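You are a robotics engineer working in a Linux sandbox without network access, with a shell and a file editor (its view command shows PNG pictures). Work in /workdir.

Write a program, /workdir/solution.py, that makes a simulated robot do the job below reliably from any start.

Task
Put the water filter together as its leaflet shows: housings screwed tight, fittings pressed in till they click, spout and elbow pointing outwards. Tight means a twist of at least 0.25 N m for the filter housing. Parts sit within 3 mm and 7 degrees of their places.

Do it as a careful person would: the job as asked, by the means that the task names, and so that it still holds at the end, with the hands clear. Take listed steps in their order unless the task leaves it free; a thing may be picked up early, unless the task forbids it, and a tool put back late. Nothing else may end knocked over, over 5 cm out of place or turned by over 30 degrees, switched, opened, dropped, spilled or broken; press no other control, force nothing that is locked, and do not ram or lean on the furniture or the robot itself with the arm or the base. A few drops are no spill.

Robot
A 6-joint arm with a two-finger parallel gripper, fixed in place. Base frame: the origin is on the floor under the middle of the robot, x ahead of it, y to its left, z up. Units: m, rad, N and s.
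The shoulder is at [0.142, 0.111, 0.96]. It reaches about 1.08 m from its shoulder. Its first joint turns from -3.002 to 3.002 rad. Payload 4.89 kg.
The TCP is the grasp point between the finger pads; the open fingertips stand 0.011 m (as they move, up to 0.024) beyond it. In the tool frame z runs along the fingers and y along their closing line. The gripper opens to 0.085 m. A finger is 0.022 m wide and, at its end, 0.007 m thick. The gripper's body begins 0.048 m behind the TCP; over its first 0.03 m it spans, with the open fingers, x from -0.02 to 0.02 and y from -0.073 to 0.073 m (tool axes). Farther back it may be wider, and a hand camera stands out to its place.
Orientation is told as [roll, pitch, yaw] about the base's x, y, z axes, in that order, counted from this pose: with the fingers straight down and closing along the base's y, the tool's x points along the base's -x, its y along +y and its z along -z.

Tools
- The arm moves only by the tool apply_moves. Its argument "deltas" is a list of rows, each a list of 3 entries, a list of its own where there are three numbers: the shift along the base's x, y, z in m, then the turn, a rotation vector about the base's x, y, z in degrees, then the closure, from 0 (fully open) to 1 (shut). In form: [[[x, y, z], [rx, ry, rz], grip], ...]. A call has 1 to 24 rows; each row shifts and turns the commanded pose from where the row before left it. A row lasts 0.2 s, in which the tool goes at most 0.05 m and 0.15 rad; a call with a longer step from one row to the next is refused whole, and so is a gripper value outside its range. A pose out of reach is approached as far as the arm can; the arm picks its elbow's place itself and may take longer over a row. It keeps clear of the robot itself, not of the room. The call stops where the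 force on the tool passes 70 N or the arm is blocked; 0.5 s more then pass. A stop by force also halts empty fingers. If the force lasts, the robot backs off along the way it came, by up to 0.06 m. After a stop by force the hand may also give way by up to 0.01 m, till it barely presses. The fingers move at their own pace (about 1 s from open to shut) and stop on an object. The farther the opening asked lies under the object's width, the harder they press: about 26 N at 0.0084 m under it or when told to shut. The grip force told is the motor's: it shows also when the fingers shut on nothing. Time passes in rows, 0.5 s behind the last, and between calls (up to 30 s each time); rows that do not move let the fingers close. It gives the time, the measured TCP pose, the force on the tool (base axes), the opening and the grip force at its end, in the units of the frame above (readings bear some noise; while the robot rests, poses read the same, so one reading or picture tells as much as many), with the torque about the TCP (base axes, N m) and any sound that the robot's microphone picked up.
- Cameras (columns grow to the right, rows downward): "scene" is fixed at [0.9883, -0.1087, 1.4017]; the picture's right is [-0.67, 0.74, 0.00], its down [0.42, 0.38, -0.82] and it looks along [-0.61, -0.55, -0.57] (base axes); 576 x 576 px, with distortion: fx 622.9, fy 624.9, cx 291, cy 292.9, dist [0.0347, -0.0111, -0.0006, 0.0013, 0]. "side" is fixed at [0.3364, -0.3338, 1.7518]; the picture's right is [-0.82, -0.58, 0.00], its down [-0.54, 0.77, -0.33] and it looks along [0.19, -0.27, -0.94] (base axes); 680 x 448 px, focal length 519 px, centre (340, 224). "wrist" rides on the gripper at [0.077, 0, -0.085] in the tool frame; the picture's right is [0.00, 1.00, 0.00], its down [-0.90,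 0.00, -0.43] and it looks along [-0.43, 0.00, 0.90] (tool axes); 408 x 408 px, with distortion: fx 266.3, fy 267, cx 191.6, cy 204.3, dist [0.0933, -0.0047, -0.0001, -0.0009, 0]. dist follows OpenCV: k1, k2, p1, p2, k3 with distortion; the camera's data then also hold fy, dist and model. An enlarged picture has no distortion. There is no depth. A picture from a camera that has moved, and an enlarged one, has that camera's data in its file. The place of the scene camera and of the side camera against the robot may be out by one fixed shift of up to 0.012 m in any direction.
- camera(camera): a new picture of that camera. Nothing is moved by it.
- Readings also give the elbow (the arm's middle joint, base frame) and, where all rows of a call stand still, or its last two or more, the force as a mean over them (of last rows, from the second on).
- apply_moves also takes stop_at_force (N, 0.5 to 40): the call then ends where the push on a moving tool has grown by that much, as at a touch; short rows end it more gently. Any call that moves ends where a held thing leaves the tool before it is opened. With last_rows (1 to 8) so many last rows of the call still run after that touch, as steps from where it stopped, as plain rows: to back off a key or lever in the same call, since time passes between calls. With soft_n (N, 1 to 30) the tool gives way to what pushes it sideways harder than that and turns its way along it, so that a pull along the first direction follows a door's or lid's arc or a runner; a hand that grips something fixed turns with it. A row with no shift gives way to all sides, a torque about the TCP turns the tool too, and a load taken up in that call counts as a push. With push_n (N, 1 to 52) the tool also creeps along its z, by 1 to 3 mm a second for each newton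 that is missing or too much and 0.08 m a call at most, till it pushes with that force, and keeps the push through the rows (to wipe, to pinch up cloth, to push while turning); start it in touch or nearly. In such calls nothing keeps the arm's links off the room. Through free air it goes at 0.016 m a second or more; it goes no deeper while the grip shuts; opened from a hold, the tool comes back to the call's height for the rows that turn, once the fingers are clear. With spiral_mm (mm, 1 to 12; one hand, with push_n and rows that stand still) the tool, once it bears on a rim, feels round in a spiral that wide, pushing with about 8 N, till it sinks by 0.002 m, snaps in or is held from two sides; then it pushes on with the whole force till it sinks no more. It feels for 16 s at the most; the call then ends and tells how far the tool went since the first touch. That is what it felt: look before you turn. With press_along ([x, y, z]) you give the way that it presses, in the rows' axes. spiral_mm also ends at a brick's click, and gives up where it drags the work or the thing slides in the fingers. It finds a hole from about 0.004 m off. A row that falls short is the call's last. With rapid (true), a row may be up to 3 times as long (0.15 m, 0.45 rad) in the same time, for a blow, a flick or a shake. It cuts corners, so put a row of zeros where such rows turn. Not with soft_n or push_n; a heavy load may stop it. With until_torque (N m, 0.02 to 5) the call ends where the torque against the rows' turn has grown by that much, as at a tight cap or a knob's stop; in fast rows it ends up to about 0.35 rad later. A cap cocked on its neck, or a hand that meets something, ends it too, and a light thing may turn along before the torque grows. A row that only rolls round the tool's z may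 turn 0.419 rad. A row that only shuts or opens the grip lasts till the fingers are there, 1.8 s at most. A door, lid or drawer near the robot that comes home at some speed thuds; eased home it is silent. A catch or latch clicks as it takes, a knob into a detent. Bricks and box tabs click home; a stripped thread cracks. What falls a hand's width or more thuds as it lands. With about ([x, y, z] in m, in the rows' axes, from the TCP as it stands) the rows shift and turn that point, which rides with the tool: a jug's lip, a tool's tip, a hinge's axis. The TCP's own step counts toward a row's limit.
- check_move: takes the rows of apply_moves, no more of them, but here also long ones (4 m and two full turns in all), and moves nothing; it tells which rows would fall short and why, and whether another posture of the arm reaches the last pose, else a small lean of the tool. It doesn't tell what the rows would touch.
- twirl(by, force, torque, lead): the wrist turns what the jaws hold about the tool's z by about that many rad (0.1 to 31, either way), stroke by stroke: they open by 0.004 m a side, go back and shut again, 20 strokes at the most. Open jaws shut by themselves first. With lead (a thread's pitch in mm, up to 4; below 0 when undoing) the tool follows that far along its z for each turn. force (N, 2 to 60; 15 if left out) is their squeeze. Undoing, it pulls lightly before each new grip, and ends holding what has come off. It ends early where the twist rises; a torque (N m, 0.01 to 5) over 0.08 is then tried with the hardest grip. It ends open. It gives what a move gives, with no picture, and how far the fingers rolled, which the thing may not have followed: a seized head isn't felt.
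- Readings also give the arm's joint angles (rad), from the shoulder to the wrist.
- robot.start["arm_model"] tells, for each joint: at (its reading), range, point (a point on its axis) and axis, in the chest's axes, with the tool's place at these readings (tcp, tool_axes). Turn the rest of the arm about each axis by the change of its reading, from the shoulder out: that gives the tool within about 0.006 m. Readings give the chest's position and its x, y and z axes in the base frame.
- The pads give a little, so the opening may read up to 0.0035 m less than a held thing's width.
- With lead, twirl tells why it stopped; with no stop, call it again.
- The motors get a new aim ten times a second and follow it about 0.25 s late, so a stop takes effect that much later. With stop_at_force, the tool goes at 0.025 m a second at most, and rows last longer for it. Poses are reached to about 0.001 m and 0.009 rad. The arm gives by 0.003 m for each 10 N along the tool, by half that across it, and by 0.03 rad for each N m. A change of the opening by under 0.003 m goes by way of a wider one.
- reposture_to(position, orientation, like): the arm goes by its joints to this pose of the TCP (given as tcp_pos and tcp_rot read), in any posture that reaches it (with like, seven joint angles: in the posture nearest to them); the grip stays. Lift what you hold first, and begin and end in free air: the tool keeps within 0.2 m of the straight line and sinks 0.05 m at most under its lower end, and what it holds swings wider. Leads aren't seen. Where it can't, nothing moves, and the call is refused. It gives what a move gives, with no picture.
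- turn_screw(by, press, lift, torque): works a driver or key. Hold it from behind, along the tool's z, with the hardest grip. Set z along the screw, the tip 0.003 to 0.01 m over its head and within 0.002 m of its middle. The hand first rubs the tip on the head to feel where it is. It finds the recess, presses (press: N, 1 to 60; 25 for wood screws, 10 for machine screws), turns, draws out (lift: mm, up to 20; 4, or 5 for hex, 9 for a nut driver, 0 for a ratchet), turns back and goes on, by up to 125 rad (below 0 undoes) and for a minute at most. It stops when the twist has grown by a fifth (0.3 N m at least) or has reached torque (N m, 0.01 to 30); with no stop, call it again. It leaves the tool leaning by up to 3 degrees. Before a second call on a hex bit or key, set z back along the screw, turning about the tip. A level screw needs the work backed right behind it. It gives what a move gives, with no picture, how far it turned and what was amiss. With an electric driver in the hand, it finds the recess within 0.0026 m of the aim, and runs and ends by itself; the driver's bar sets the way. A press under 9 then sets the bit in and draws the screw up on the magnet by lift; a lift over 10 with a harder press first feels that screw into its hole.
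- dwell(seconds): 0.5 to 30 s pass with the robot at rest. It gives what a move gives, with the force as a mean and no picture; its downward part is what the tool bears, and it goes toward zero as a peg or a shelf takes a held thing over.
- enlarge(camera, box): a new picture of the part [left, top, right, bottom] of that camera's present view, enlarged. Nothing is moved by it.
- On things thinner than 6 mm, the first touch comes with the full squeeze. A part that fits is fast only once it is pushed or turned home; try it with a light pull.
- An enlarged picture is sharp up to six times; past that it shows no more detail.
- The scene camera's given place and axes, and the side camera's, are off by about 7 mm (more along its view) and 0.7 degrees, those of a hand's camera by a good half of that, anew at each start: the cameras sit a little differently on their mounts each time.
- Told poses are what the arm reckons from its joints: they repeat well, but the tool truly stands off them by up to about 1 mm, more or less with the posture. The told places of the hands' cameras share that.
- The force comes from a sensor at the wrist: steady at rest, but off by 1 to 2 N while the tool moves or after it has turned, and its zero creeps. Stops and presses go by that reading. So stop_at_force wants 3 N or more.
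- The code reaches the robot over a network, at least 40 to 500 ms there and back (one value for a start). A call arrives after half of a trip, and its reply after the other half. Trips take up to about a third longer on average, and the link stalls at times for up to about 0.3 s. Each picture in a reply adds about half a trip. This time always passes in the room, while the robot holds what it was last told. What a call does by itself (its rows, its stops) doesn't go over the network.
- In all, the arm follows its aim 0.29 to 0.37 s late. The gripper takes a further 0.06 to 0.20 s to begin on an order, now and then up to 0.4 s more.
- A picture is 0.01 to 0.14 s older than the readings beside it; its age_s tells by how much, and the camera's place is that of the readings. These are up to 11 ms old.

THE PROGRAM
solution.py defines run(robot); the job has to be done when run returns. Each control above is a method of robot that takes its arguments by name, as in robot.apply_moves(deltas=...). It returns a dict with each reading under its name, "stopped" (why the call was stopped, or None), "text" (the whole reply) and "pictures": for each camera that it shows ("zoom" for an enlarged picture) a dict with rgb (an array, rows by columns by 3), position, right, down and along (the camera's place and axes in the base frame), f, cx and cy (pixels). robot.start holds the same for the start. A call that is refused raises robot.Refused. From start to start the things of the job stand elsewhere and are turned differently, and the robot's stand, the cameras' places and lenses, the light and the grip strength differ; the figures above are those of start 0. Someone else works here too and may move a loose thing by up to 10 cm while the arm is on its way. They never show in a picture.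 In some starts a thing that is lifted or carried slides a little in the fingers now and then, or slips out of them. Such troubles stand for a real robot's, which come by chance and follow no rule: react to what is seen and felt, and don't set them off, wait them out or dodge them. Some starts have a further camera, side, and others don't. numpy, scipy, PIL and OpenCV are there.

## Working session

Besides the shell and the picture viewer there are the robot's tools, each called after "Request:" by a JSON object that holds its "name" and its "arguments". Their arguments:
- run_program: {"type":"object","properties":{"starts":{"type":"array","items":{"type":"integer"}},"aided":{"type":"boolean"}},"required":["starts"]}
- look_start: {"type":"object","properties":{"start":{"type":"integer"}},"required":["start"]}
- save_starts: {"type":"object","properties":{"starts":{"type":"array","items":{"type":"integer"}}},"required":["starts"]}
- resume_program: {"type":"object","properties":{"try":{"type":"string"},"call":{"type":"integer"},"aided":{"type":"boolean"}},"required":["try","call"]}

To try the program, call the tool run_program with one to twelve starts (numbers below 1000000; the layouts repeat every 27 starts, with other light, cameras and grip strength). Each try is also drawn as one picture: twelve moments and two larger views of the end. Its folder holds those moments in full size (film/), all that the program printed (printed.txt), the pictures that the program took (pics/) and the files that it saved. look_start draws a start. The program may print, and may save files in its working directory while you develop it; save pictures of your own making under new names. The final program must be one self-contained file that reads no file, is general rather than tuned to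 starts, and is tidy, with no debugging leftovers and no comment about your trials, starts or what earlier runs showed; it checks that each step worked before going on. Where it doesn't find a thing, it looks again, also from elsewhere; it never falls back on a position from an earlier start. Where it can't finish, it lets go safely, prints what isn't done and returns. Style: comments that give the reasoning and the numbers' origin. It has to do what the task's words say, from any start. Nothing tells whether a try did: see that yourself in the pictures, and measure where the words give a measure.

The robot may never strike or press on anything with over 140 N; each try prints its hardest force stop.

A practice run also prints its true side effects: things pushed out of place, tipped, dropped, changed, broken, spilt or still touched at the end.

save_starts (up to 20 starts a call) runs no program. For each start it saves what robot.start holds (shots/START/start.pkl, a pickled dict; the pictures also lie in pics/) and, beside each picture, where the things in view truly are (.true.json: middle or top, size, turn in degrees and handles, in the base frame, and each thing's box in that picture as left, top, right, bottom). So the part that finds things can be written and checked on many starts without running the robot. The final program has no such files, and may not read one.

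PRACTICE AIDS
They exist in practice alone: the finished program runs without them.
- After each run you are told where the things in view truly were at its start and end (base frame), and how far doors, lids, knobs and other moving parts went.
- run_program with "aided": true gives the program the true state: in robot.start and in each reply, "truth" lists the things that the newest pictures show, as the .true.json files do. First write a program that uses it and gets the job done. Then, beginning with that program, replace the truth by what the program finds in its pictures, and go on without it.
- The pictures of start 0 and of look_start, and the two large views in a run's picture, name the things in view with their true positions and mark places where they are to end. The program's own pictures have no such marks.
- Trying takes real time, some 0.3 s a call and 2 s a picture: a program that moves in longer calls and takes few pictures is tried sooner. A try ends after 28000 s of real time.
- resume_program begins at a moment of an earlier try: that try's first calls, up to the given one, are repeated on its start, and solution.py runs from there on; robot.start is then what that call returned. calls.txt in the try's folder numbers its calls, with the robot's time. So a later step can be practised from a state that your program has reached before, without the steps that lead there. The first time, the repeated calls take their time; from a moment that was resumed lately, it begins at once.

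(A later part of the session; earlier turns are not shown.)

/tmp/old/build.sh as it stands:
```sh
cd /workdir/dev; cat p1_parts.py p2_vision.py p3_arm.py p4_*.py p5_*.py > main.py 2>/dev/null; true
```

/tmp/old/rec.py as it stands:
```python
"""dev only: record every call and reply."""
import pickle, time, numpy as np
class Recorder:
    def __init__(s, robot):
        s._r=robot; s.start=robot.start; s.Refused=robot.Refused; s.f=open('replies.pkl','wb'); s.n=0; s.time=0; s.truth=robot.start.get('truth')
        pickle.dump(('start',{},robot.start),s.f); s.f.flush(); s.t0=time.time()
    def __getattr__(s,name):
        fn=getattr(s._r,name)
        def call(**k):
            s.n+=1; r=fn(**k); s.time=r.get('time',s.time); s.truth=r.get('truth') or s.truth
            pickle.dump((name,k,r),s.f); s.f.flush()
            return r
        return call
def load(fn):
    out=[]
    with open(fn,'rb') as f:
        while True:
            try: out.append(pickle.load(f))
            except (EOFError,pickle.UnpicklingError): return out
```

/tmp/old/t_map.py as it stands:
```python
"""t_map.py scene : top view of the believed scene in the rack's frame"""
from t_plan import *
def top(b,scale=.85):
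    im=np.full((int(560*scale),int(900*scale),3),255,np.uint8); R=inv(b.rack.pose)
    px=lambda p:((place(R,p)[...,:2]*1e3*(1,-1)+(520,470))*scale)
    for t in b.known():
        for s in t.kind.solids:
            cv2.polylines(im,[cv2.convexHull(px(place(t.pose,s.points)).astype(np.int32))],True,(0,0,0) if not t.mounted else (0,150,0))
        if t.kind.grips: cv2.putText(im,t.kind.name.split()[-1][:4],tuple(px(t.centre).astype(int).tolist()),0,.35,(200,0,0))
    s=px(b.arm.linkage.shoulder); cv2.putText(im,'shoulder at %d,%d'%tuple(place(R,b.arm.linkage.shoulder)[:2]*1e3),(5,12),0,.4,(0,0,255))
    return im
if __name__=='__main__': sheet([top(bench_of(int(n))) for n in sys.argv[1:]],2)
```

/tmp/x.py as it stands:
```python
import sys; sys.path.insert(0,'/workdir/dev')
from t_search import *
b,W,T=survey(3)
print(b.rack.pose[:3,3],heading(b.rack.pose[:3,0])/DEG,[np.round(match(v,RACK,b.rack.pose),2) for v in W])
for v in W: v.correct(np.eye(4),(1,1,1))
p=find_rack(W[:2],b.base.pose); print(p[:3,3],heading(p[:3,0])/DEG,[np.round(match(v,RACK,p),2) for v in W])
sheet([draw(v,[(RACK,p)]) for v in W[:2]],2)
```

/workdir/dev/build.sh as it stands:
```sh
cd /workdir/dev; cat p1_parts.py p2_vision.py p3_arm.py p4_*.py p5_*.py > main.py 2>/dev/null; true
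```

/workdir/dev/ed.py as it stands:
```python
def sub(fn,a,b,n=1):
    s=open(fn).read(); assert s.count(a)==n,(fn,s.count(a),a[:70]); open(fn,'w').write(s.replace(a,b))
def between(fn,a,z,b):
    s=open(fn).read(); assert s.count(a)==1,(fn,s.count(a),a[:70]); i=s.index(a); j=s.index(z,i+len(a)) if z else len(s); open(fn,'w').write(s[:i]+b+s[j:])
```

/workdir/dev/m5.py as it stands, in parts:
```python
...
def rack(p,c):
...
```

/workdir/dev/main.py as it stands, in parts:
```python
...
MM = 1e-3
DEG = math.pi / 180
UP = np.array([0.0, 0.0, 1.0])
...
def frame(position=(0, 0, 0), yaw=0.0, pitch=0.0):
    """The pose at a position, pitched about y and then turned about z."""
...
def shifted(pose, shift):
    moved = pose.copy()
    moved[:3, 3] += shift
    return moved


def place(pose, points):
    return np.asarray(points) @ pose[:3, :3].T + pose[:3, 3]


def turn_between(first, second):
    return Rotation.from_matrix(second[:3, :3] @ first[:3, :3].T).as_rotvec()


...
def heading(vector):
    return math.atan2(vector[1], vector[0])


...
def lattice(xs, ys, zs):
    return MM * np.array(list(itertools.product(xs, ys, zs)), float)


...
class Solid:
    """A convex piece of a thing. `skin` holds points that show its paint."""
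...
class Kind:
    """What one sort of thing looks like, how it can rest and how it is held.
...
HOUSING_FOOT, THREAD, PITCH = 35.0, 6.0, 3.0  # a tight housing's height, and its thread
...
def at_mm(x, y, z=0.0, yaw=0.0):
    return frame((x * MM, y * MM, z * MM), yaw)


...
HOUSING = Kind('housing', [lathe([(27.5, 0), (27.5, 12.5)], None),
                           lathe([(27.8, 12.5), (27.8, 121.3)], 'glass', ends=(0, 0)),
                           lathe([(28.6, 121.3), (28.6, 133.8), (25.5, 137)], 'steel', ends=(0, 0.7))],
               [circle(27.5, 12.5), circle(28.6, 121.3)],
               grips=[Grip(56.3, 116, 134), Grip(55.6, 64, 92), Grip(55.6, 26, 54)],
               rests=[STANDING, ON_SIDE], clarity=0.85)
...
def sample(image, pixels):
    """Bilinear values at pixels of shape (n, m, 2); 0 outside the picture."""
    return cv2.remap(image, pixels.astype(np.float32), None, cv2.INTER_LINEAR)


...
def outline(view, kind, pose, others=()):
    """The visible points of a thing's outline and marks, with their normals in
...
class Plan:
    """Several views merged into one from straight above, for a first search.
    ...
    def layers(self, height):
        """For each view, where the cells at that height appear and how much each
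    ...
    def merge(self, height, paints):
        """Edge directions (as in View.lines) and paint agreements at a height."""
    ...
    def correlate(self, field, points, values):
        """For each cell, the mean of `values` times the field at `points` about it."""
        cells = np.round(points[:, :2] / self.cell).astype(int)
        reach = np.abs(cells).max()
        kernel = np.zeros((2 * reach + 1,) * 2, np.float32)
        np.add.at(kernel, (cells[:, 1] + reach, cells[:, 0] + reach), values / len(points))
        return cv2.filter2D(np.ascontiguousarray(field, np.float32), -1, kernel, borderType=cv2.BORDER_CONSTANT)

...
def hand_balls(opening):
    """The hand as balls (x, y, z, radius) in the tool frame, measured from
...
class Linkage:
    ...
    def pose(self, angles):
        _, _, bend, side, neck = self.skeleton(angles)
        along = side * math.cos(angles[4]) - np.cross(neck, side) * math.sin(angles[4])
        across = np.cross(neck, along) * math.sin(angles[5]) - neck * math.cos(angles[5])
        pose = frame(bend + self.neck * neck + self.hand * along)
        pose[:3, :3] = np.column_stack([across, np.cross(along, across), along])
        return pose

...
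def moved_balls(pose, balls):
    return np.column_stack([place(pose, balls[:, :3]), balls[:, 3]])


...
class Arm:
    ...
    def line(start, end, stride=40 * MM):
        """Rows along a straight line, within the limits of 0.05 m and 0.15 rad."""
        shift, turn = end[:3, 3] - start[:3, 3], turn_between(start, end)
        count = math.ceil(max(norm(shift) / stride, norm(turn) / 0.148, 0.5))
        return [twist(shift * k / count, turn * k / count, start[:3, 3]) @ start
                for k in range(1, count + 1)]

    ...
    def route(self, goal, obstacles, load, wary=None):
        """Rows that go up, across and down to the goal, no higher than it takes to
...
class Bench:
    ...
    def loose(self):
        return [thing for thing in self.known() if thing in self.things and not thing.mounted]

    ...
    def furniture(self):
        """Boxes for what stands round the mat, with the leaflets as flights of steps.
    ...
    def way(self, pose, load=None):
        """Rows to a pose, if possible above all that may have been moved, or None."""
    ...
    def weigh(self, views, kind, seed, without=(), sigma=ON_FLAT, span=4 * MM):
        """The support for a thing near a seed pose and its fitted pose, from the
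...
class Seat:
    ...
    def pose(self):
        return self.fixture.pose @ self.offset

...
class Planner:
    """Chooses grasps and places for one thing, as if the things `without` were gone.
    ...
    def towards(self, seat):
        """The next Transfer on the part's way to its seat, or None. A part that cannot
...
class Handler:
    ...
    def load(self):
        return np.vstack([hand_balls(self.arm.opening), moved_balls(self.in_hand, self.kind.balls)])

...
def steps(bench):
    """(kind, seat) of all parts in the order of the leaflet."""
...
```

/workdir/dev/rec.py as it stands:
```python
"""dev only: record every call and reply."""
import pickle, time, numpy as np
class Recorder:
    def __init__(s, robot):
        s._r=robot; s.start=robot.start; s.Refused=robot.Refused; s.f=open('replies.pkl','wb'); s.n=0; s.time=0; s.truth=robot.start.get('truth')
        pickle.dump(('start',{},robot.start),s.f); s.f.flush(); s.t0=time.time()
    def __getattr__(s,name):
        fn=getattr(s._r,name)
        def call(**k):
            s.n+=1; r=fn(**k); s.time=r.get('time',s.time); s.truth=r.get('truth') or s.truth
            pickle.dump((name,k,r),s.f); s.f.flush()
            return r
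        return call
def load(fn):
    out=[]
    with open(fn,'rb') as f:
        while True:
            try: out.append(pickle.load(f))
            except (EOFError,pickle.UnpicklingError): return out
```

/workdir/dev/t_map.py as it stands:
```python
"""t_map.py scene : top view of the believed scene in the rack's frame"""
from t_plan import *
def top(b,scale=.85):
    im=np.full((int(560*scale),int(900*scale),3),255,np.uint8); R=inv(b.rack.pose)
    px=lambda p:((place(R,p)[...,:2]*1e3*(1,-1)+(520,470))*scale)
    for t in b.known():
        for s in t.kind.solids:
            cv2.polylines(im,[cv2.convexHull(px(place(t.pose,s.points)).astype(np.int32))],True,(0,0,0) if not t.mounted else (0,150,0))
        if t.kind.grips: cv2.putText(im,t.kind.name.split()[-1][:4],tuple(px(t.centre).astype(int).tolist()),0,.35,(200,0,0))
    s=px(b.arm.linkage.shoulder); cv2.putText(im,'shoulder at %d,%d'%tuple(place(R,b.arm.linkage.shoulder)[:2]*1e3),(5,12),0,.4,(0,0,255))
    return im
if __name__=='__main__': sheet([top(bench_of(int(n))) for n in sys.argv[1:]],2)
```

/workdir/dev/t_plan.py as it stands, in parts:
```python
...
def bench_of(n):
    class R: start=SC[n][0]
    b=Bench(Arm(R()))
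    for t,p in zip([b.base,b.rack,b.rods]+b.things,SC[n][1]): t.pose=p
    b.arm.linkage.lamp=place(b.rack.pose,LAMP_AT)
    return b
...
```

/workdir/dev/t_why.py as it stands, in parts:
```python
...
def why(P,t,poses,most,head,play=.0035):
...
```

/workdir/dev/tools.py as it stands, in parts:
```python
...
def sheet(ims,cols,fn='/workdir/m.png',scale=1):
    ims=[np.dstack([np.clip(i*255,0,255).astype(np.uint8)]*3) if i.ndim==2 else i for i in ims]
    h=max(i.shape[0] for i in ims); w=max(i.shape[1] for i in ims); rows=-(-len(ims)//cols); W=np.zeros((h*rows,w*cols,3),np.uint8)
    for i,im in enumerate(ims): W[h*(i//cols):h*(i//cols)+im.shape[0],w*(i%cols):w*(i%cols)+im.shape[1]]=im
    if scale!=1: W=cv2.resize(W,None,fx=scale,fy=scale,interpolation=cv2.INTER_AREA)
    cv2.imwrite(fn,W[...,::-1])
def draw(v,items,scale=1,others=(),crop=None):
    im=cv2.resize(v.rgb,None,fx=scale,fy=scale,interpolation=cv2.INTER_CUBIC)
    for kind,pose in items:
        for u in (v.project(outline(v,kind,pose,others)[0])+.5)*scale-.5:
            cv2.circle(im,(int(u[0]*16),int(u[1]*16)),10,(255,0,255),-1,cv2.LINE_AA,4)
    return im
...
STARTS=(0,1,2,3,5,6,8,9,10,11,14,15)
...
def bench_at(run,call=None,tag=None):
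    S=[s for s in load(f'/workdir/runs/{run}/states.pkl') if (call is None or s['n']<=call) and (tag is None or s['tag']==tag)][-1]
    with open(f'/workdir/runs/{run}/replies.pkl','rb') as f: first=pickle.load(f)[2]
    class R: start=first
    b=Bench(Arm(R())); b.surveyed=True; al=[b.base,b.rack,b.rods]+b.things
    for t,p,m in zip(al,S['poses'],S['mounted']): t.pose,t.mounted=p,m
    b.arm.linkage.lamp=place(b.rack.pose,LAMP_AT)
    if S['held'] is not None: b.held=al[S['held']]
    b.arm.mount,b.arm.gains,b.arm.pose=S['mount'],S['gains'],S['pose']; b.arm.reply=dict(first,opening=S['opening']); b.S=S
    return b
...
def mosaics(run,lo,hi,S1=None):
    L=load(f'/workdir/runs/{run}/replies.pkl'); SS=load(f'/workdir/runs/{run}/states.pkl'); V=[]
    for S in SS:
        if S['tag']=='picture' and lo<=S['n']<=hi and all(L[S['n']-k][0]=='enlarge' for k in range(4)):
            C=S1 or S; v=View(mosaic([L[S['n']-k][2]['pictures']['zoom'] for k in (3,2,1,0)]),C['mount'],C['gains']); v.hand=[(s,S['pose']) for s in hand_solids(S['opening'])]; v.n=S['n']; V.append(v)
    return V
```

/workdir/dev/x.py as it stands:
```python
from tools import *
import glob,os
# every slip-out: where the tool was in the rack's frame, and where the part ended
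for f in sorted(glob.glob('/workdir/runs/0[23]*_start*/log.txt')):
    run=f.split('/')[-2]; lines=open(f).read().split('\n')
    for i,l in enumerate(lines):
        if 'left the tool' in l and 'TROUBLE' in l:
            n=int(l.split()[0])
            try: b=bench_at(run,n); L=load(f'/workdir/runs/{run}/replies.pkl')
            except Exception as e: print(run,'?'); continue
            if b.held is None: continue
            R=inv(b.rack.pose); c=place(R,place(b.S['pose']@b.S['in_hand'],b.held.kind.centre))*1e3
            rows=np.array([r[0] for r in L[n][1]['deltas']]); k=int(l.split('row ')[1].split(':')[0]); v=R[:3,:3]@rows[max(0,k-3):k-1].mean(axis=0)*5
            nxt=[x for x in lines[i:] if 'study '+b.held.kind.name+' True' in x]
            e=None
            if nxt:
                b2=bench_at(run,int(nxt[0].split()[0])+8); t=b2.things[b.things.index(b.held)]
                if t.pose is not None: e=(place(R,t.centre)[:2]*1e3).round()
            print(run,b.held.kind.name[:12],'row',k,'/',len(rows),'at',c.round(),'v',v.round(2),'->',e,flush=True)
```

View /workdir/m.png

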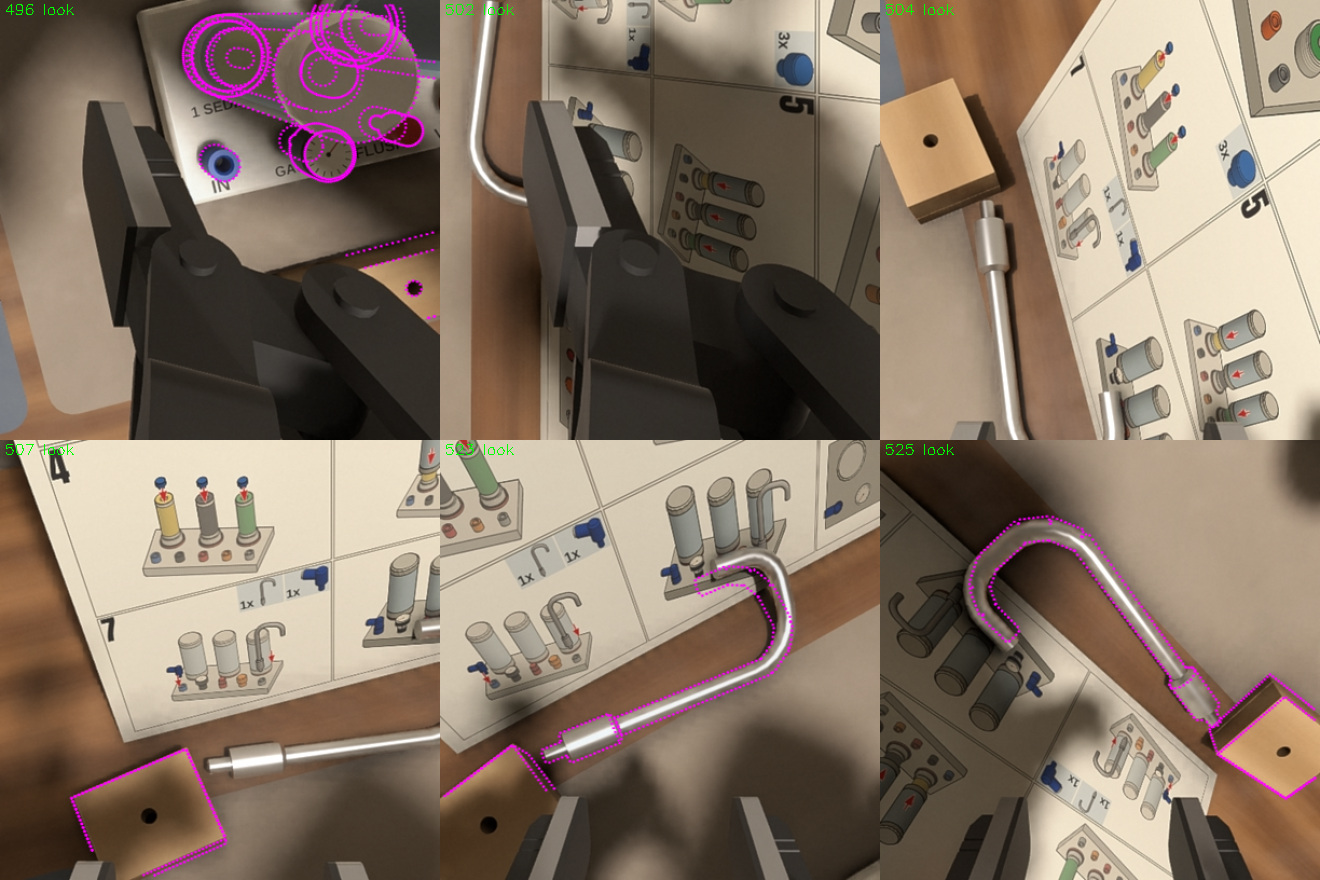

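```bash
cd /workdir/dev; sed -i "s/try: b=bench_at(run,n); L=load(f'\/workdir\/runs\/{run}\/replies.pkl')/try: b=bench_at(run,n); L=load(f'\/workdir\/runs\/{run}\/replies.pkl'); L[n][1]['deltas']/" x.py; (OMP_NUM_THREADS=1 python x.py > d1.txt 2>&1 &) ; sleep 1; cat > y.py <<'E'
from t_why import *
from t_map import top
b=bench_at('033_start48',539); t=[t for t in b.things if t.kind is SPOUT][0]; P=Planner(b,t); R=inv(b.rack.pose)
for name,p in (('foot',(0,0,0)),('mid',(0,0,.09)),('knee',(0,0,.156)),('top',(.037,0,.18)),('tip',(.07,0,.139))):
    q=place(t.pose,p); print(name,(place(R,q)*1e3).round(),'%.2f'%norm((q-b.arm.linkage.shoulder)[:2]))
print(b.furniture()[3::9])
print(why(P,t,[t.pose],62*DEG,.03).replace('; ','\n'))
sheet([top(b,1.1)],1)
E
OMP_NUM_THREADS=1 python y.py | cut -c1-100; sleep 100; cat d1.txt
```

```text
foot [-190.  383.   11.] 1.01
mid [-101.  373.    9.] 0.95
knee [-36. 365.   7.] 0.91
top [ -7. 399.   6.] 0.93
tip [-44. 437.   7.] 0.98
[((-900, -430), (390, 700), 30), ((-350, 225), (390, 700), 30), ((400, 900), (390, 700), 30)]
2,60 reach [90]
2,90 arm-housing/furn [53]
2,90 furn [60, 75]
2,90 reach 90..150
2,90 table [30]
2,120 table [90]
2,240 reach [-90]
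2,270 arm-housing [-45]
2,270 arm-housing/furn [-53]
2,270 furn -75..-30
2,270 reach -150..-90
2,300 table [-90]
4,90 arm-housing/furn [53]
4,90 furn 45..90
4,90 reach 105..150
4,90 table [30, 38]
4,270 arm-housing/furn [-53]
4,270 furn -90..-30
4,270 reach -150..-105
5,90 arm-housing 120..135
5,90 armtable [150]
5,90 furn [105]
5,90 furn/head/reach [90]
5,90 reach 30..75
5,270 arm-housing -135..-120
5,270 furn [-105]
5,270 furn/head/reach [-90]
5,270 reach -75..-30
5,270 table [-150]
6,90 furn 45..60
6,90 reach 75..150
6,90 table [30, 38]
6,270 furn -60..-30
6,270 reach -150..-75
7,90 furn 45..60
7,90 furn/head/reach [75]
7,90 reach 90..150
7,90 table [30, 38]
7,270 furn -60..-30
7,270 furn/head/reach [-75]
7,270 reach -150..-90
022_start11 ?
024_start11 bung row 8 / 11 at [-188.   87.  161.] v [0.15 0.17 0.02] -> [-203.   69.]
024_start11 housing row 7 / 14 at [229.  38. 223.] v [-0.06  0.08  0.03] -> [229.  38.]
024_start11 pressure met row 9 / 24 at [-56.  56. 109.] v [ 0.    0.03 -0.  ] -> [-63.  76.]
024_start11 inlet elbow row 11 / 11 at [-103.  133.   81.] v [-0.04  0.04  0.  ] -> [-114.   89.]
024_start2 sediment car row 8 / 8 at [-92. 190. 128.] v [ 0.08 -0.05  0.01] -> [-184.  226.]
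024_start7 mineral cart row 9 / 19 at [-128.  133.  220.] v [0.21 0.08 0.01] -> [-201.   76.]
024_start7 spout row 8 / 21 at [-118.  237.  282.] v [0.18 0.01 0.05] -> [-230.  121.]
025_start10 housing row 7 / 12 at [232.  52. 211.] v [-0.07  0.08  0.03] -> [239.  52.]
025_start12 seal row 13 / 13 at [-68. 184.  68.] v [ 0.    0.   -0.07] -> None
025_start12 seal row 21 / 21 at [-69. 185.  69.] v [ 0.    0.   -0.07] -> None
025_start3 inlet elbow row 18 / 23 at [230.  90. 206.] v [ 0.    0.   -0.09] -> [275.  75.]
026_start12 carbon cartr row 8 / 16 at [-203.  185.  205.] v [0.19 0.06 0.02] -> [-227.  178.]
026_start12 valve row 10 / 13 at [ 64. 110. 126.] v [0.06 0.03 0.  ] -> [ 22. -17.]
026_start34 seal row 7 / 16 at [126. 284. 158.] v [-0.11 -0.04  0.  ] -> [137. 287.]
027_start27 mineral cart row 9 / 10 at [-211.  124.  120.] v [0.19 0.07 0.03] -> [-338.   58.]
027_start27 flush stoppe row 13 / 24 at [ 37. 295.  86.] v [-0.04 -0.02 -0.  ] -> [ 79. 315.]
027_start38 inlet elbow row 13 / 24 at [128.  91. 118.] v [-0.09  0.01 -0.01] -> [193.  56.]
028_start36 mineral cart row 7 / 23 at [-285.  313.  225.] v [ 0.02 -0.04  0.17] -> [-297.  345.]
028_start41 spout row 7 / 24 at [-158.  294.  255.] v [ 0.12 -0.04  0.06] -> [-156.  336.]
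028_start42 inlet elbow row 12 / 24 at [220.  80. 216.] v [ 0.02  0.   -0.  ] -> None
029_start41 bung row 13 / 15 at [-69. 236. 162.] v [0.13 0.16 0.03] -> [-148.   71.]
029_start41 bung row 22 / 23 at [-148.   72.   86.] v [-0.    0.   -0.17] -> [-150.   65.]
029_start56 seal row 11 / 14 at [-81. 195. 127.] v [-0.07 -0.08 -0.  ] -> [-50. 233.]
029_start56 bung row 10 / 10 at [  1. 187. 173.] v [0.05 0.1  0.01] -> [-35.  49.]
029_start57 mineral cart row 9 / 9 at [-82. 104. 129.] v [0.09 0.03 0.01] -> [-164.   68.]
030_start61 housing row 8 / 15 at [216. 239. 240.] v [-0.1 -0.   0. ] -> [224. 239.]
030_start63 seal row 12 / 12 at [ 54. 278.  21.] v [-0.    0.   -0.08] -> [ 54. 278.]
030_start65 bung row 9 / 11 at [-140.  140.  166.] v [0.16 0.16 0.02] -> [-202.   69.]
033_start47 inlet elbow row 11 / 24 at [185.  77. 153.] v [-0.08  0.02 -0.02] -> None
033_start48 spout row 14 / 14 at [-211.  332.  141.] v [ 0.    0.   -0.04] -> [-93. 406.]
```

```bash
cd /workdir/dev; cat > x.py <<'E'
from tools import *
import glob,os
runs='028_start28 028_start32 028_start33 028_start36 028_start39 028_start41 028_start42 029_start43 029_start54 029_start56 029_start58 030_start61 030_start62 030_start65 033_start44 033_start45 033_start47 033_start48'.split()
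ims=[]
for run in runs:
    SS=load(f'/workdir/runs/{run}/states.pkl'); S=[s for s in SS if s['tag']=='picture' and not np.allclose(s['mount'],np.eye(4))][0]
    b=bench_at(run,S['n']); V=mosaics(run,1,S['n']-1,S)
    P=Plan(V,b.rack.pose@at_mm(0,410),.46,.09,.0014); acc=0;W=1e-6
    for v,px,w in P.layers(0):
        acc=acc+sample(v.rgb,px).astype(float)*(w**3)[...,None]; W=W+w**3
    im=np.ascontiguousarray(np.clip(acc/W[...,None]*1.15,0,255).astype(np.uint8)[::-1])
    h,w=im.shape[:2]
    for y in (390,410): cv2.line(im,(0,int(h/2-(y-410)/1.4)),(w,int(h/2-(y-410)/1.4)),(0,255,0) if y==390 else (255,0,255))
    for x in (-350,225): cv2.line(im,(int(w/2+x/1.4),0),(int(w/2+x/1.4),h),(0,255,0))
    cv2.putText(im,run[-2:],(4,14),0,.5,(0,255,255)); ims.append(im)
sheet(ims,2)
E
OMP_NUM_THREADS=1 python x.py
```

```text
(no output)
```

View /workdir/m.png

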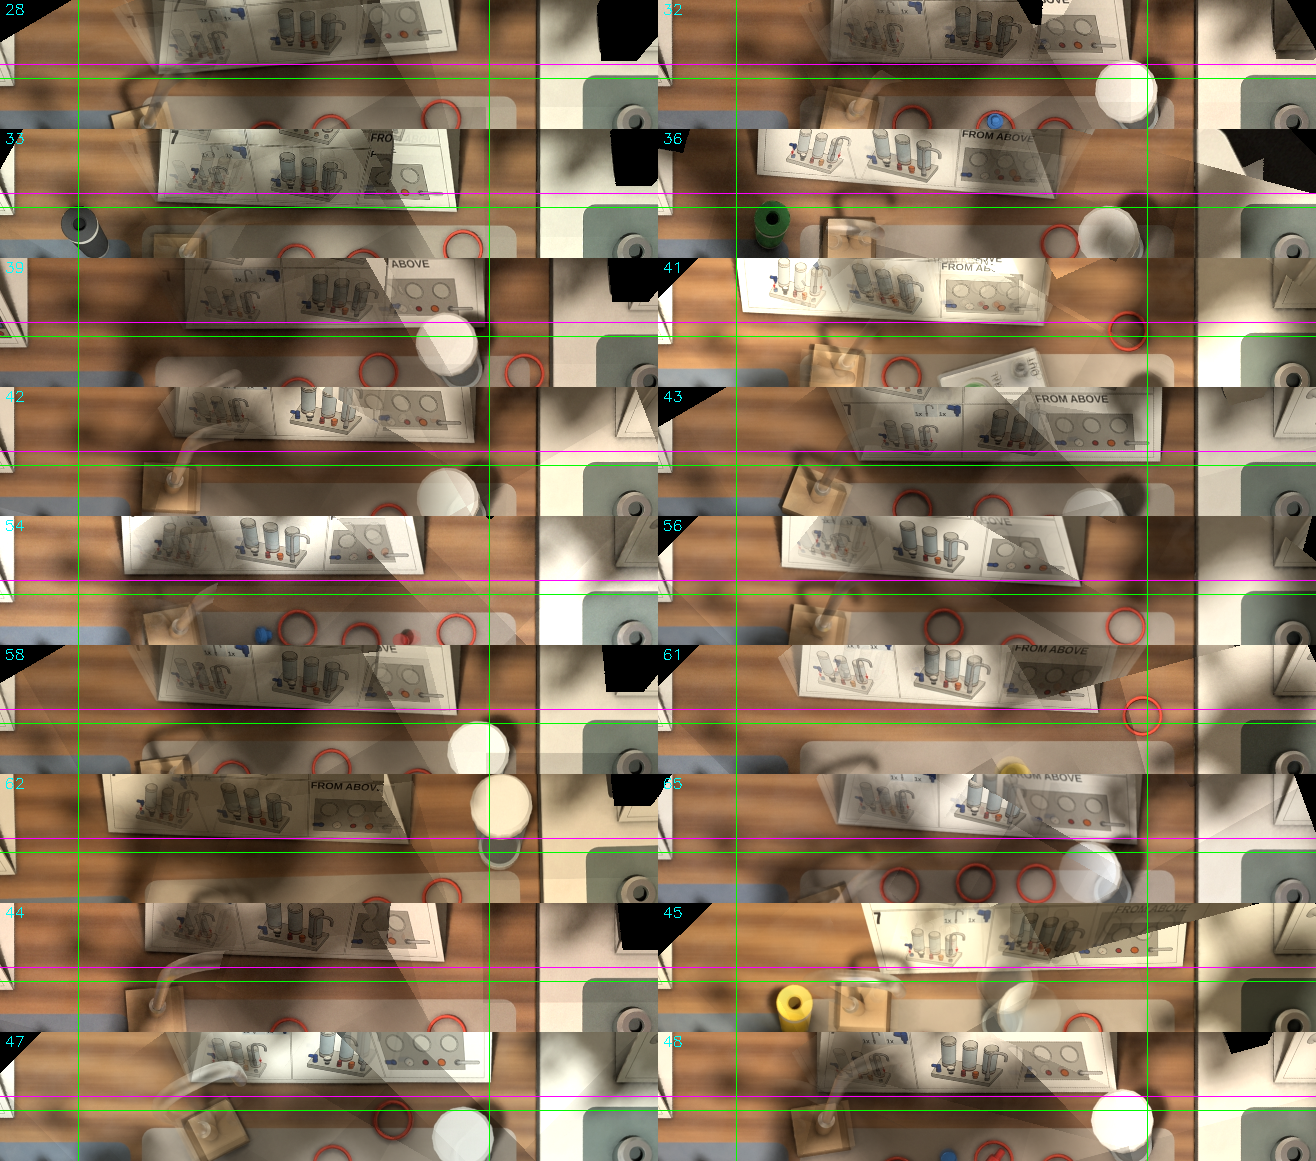

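```bash
cd /workdir/dev; cat > x.py <<'E'
from tools import *
def leaf(th,H=297):
    c,s=math.cos(th*DEG),math.sin(th*DEG)
    pts=np.array([(x,u*c+d*s,u*s+(1-d)*0) for x in (-210,210) for u in (0,H) for d in (0,1)])*MM
    return Kind('leaflet',[Solid(pts,'white',np.array([(x,u*c-.5,u*s+.5) for x in (-200,-70,70,200) for u in (8,60,120)])*MM)],is_round=False)
ims=[]
for run in '028_start28 028_start36 029_start54 033_start45 033_start47 033_start48'.split():
    SS=load(f'/workdir/runs/{run}/states.pkl'); S=[s for s in SS if s['tag']=='picture' and not np.allclose(s['mount'],np.eye(4))][0]
    b=bench_at(run,S['n']); V=mosaics(run,1,S['n']-1,S); res=[]
    for th in (50,55,60,65,70):
        K=leaf(th); best=max((b.weigh(V,K,b.rack.pose@at_mm(x,410),span=.04) for x in (-120,-60,0,60)),key=lambda e:e[0]); res.append((best[0],th,K,best[1]))
    sc,th,K,p=max(res,key=lambda e:e[0]); q=inv(b.rack.pose)@p
    print(run,[round(r[0],2) for r in res],th,(q[:2,3]*1e3).round(),round(heading(q[:3,0])/DEG,1),flush=True)
    v=max(V,key=lambda v:outline(v,K,p)[2]); ims.append(cv2.resize(draw(v,[(K,p)]),(440,440),interpolation=cv2.INTER_AREA))
sheet(ims,3)
E
cat > y.py <<'E'
from t_drop import *
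def level(b,start,goal,load,ob,wary):
    b.arm.pose=start; rows=b.arm.route(goal,ob,load,wary)
    return rows
for n in STARTS:
    b=bench_of(n); S=list(steps(b))
    for k,seat in S[:-1]:
        t=[t for t in b.loose() if t.kind is k][0]; t.pose=shifted(seat.pose,-THREAD*MM*UP*(k is HOUSING)); t.mounted=True
    kind,seat=S[-1]; t=[t for t in b.loose() if t.kind is kind][0]; out=''; R=inv(b.rack.pose)
    for k in range(3):
        m=Planner(b,t).towards(seat)
        if not m: out+=' NONE'; break
        b.held=t; ih=inv(m.hold.tool); load=np.vstack([hand_balls(m.hold.grip.width),moved_balls(ih,kind.balls)])
        start=shifted(m.source.pose@m.hold.tool,.02*UP); goal=shifted(m.target.pose@m.hold.tool,m.seat.stations[0]*UP)
        b.arm.pose=start; rows=b.way(goal,load); C=np.array([place(R,place(r@ih,kind.centre)) for r in rows])*1e3
        out+=' | %s>%s z%.0f ymin%.0f turn%.0f n%d'%(C[0,:2].round().astype(int),C[-1,:2].round().astype(int),C[:,2].max(),C[:,1].min(),norm(turn_between(start,goal))/DEG,len(rows))
        b.held=None; t.pose=m.target.pose
        if m.seat is seat: break
    print(n,out,flush=True)
E
export OMP_NUM_THREADS=1; (python y.py > d1.txt 2>&1 &); python x.py; sleep 20; cat d1.txt
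```

```text
028_start28 [np.float64(0.31), np.float64(0.19), np.float64(0.24), np.float64(0.2), np.float64(0.05)] 50 [ 77. 365.] -0.0
028_start36 [np.float64(0.23), np.float64(0.16), np.float64(0.23), np.float64(0.12), np.float64(0.11)] 60 [ 50. 366.] 0.0
029_start54 [np.float64(0.02), np.float64(0.04), np.float64(0.02), np.float64(0.02), np.float64(0.02)] 55 [-69. 413.] -0.7
033_start45 [np.float64(0.47), np.float64(0.52), np.float64(0.41), np.float64(0.43), np.float64(0.38)] 55 [ 69. 406.] 1.6
033_start47 [np.float64(0.37), np.float64(0.42), np.float64(0.38), np.float64(0.39), np.float64(0.34)] 55 [ 12. 429.] -0.2
033_start48 [np.float64(0.32), np.float64(0.36), np.float64(0.37), np.float64(0.3), np.float64(0.22)] 60 [-37. 415.] 0.1
0  | [-244  106]>[250 190] z231 ymin106 turn79 n26 | [250 190]>[8 0] z269 ymin-0 turn90 n32 | [8 0]>[ 50 214] z223 ymin-0 turn1 n19
1  | [-98 -49]>[210 230] z238 ymin-49 turn122 n31 | [210 230]>[-4 -7] z254 ymin-7 turn94 n29 | [-4 -7]>[-129  126] z93 ymin-7 turn58 n15
2  | [204 239]>[7 4] z269 ymin4 turn102 n33 | [7 4]>[-118  120] z122 ymin4 turn150 n28
3  | [-141  -47]>[230  90] z210 ymin-47 turn143 n41 | [230  90]>[150   6] z119 ymin6 turn98 n22 | [150   6]>[121 174] z227 ymin6 turn134 n32
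4  | [-150  -52]>[6 6] z134 ymin-52 turn116 n25 | [6 6]>[-118  120] z107 ymin6 turn135 n26
```

View /workdir/m.png

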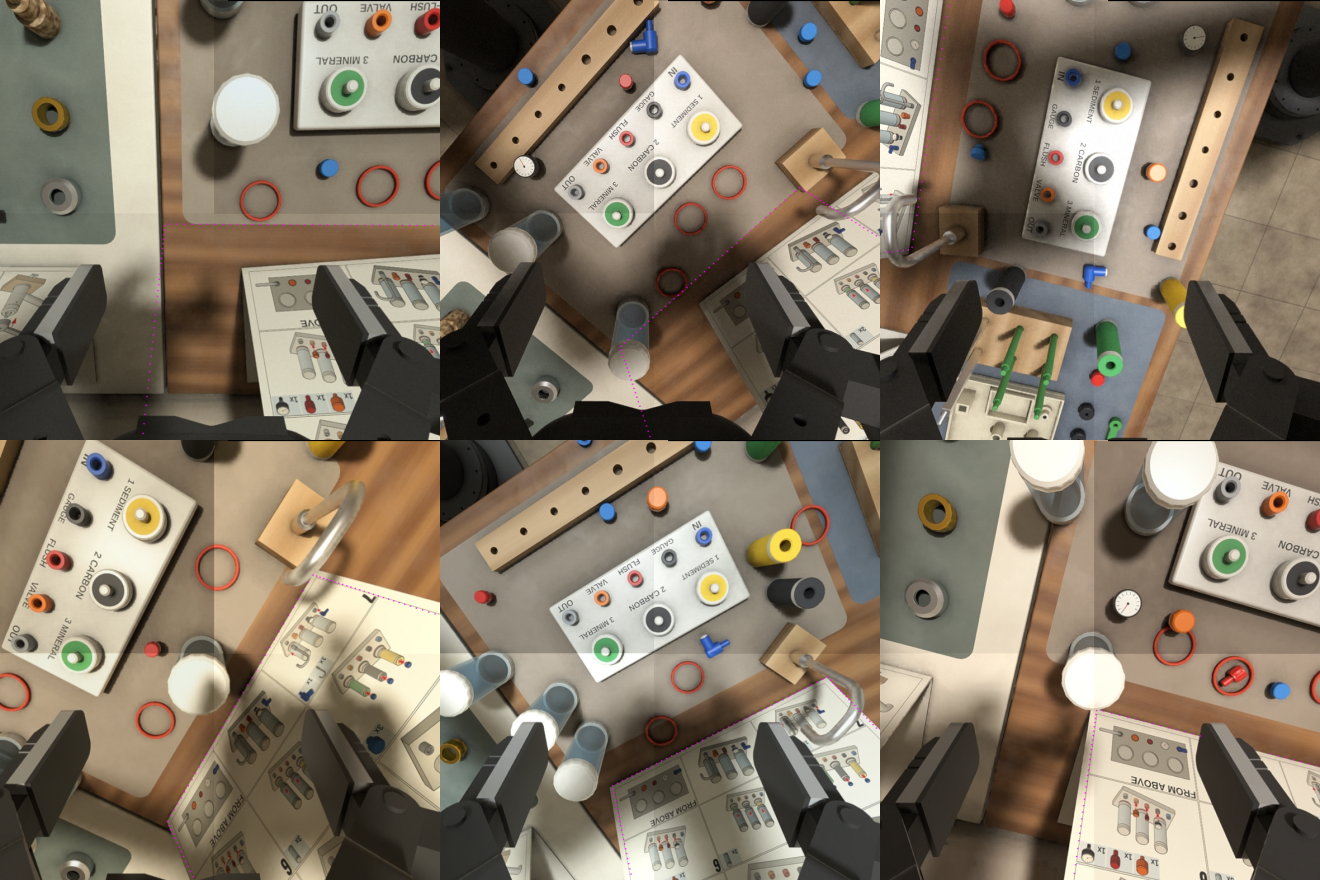

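```bash
cd /workdir/dev; cat d1.txt | cut -c1-200; pkill -f y.py; python - <<'E'
from ed import *
s=open('p2_vision.py').read()
s+='''

def find_leaflet(views, rack):
    """The middle of the leaflet's foot, or None. It is an A3 sheet, 420 mm wide, that
    stands behind the mat, so its foot is where pale paper begins on the brown wood."""
    plan = Plan(views, rack @ at_mm(-30, 410), 0.37, 0.07)
    paper, fits = plan.merge(0, ['steel'])[1][0], []
    for yaw in np.arange(-7, 7.1, 0.5) * DEG:
        behind, before = (plan.correlate(paper, place(frame(yaw=yaw), lattice(range(-210, 211, 2), ys, (0,))), 1.0)
                          for ys in ((1, 3, 5, 7), (-1, -3, -5, -7)))
        index = np.unravel_index(np.argmax(behind - before), paper.shape)
        fits.append(((behind - before)[index], frame(plan.spots[index], heading(rack[:3, 0]) + yaw)))
    score, pose = max(fits, key=lambda entry: entry[0])
    return pose if score > 0.45 else None
'''
open('p2_vision.py','w').write(s)
E
sh build.sh; cat > x.py <<'E'
from tools import *
import main
runs='028_start28 028_start32 028_start33 028_start36 028_start39 028_start41 028_start42 029_start43 029_start54 029_start56 029_start58 030_start61 030_start62 030_start65 033_start44 033_start45 033_start47 033_start48'.split()
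ims=[]; data=[]
for run in runs:
    SS=load(f'/workdir/runs/{run}/states.pkl'); S=[s for s in SS if s['tag']=='picture' and not np.allclose(s['mount'],np.eye(4))][0]
    b=bench_at(run,S['n']); V=mosaics(run,1,S['n']-1,S)
    P=Plan(V,b.rack.pose@at_mm(0,410),.46,.09,.0014); acc=0;W=1e-6
    pap=P.merge(0,['steel'])[1][0]
    im=np.ascontiguousarray(np.dstack([(pap*200).astype(np.uint8)]*3)[::-1]); h,w=im.shape[:2]
    p=find_leaflet(V,b.rack.pose)
    if p is not None:
        q=place(inv(b.rack.pose)@p,np.array([(-.21,.03,0),(-.21,0,0),(.21,0,0),(.21,.03,0)]))*1e3
        cv2.polylines(im,[np.column_stack([w/2+q[:,0]/1.4,h/2-(q[:,1]-410)/1.4]).round().astype(np.int32)],False,(255,0,0))
    cv2.putText(im,run[-2:],(4,14),0,.5,(0,255,255)); ims.append(im)
sheet(ims,2)
E
OMP_NUM_THREADS=1 python x.py
```

```text
0  | [-244  106]>[250 190] z231 ymin106 turn79 n26 | [250 190]>[8 0] z269 ymin-0 turn90 n32 | [8 0]>[ 50 214] z223 ymin-0 turn1 n19
1  | [-98 -49]>[210 230] z238 ymin-49 turn122 n31 | [210 230]>[-4 -7] z254 ymin-7 turn94 n29 | [-4 -7]>[-129  126] z93 ymin-7 turn58 n15
2  | [204 239]>[7 4] z269 ymin4 turn102 n33 | [7 4]>[-118  120] z122 ymin4 turn150 n28
3  | [-141  -47]>[230  90] z210 ymin-47 turn143 n41 | [230  90]>[150   6] z119 ymin6 turn98 n22 | [150   6]>[121 174] z227 ymin6 turn134 n32
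4  | [-150  -52]>[6 6] z134 ymin-52 turn116 n25 | [6 6]>[-118  120] z107 ymin6 turn135 n26
6  | [-243   40]>[8 0] z119 ymin-0 turn141 n27 | [8 0]>[-158  121] z107 ymin-0 turn179 n30
7  | [-280  137]>[-210   90] z58 ymin90 turn8 n8 | [-210   90]>[ 8 -2] z164 ymin-2 turn91 n27 | [ 8 -2]>[-99 112] z107 ymin-2 turn169 n29
8  | [150 105]>[190 130] z117 ymin105 turn65 n18 | [190 130]>[-2 -8] z254 ymin-8 turn112 n29 | [-2 -8]>[ 95 195] z212 ymin-8 turn108 n27
10  | [ 18 285]>[250  70] z245 ymin70 turn72 n23 | [250  70]>[50 -8] z269 ymin-8 turn112 n32 | [50 -8]>[-125  100] z108 ymin-8 turn72 n17
11  | [128  48]>[250  50] z43 ymin44 turn164 n27 | [250  50]>[-4 -7] z149 ymin-7 turn129 n28 | [-4 -7]>[-103  131] z81 ymin-7 turn56 n11
12  | [-150   50]>[230 210] z211 ymin50 turn138 n31 | [230 210]>[8 2] z284 ymin2 turn104 n33 | [8 2]>[-99 117] z107 ymin2 turn165 n32
13  | [ 10 -49]>[250 190] z252 ymin-49 turn170 n37 | [250 190]>[-6 -6] z254 ymin-6 turn90 n28 | [-6 -6]>[-108  132] z81 ymin-6 turn47 n10
14  | [ 97 -49]>[210 170] z60 ymin-49 turn62 n14 | [210 170]>[148   2] z119 ymin2 turn94 n23 | [148   2]>[109 116] z92 ymin2 turn121 n23
15  | [212  83]>[250  50] z237 ymin50 turn99 n29 | [250  50]>[48 -7] z164 ymin-7 turn129 n28 | [48 -7]>[-96 108] z109 ymin-7 turn56 n14
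16  | [-73 -46]>[210 210] z238 ymin-46 turn112 n30 | [210 210]>[48 -7] z284 ymin-7 turn94 n31 | [48 -7]>[-118  117] z111 ymin-7 turn59 n15
27  | [-244  106]>[250 190] z231 ymin106 turn79 n26 | [250 190]>[8 0] z269 ymin-0 turn90 n32 | [8 0]>[ 51 213] z223 ymin-0 turn1 n19
28  | [-97 -49]>[210 230] z238 ymin-49 turn120 n31 | [210 230]>[-4 -7] z254 ymin-7 turn94 n29 | [-4 -7]>[-129  126] z93 ymin-7 turn58 n15
29  | [204 239]>[7 4] z269 ymin4 turn102 n33 | [7 4]>[-118  120] z122 ymin4 turn150 n28
30  | [-141  -47]>[230  90] z210 ymin-47 turn143 n41 | [230  90]>[150   6] z119 ymin6 turn98 n22 | [150   6]>[122 174] z227 ymin6 turn134 n32
31  | [-150  -51]>[6 6] z134 ymin-51 turn116 n25 | [6 6]>[-118  120] z107 ymin6 turn135 n26
32  | [56 62]>[230 130] z207 ymin62 turn77 n24 | [230 130]>[-4 -7] z239 ymin-7 turn129 n32 | [-4 -7]>[126 205] z212 ymin-7 turn118 n28
33  | [-243   40]>[8 0] z119 ymin-0 turn141 n27 | [8 0]>[-159  120] z107 ymin-0 turn179 n30
34  | [-280  137]>[-210   90] z58 ymin90 turn8 n8 | [-210   90]>[ 8 -2] z164 ymin-2 turn91 n27 | [ 8 -2]>[-99 112] z107 ymin-2 turn169 n29
35  | [150 105]>[190 130] z117 ymin105 turn64 n18 | [190 130]>[-2 -8] z254 ymin-8 turn112 n29 | [-2 -8]>[ 95 195] z212 ymin-8 turn108 n27
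36  NONE
37  | [ 18 285]>[250  70] z245 ymin70 turn74 n24 | [250  70]>[50 -8] z269 ymin-8 turn112 n32 | [50 -8]>[-125  100] z108 ymin-8 turn72 n17
```

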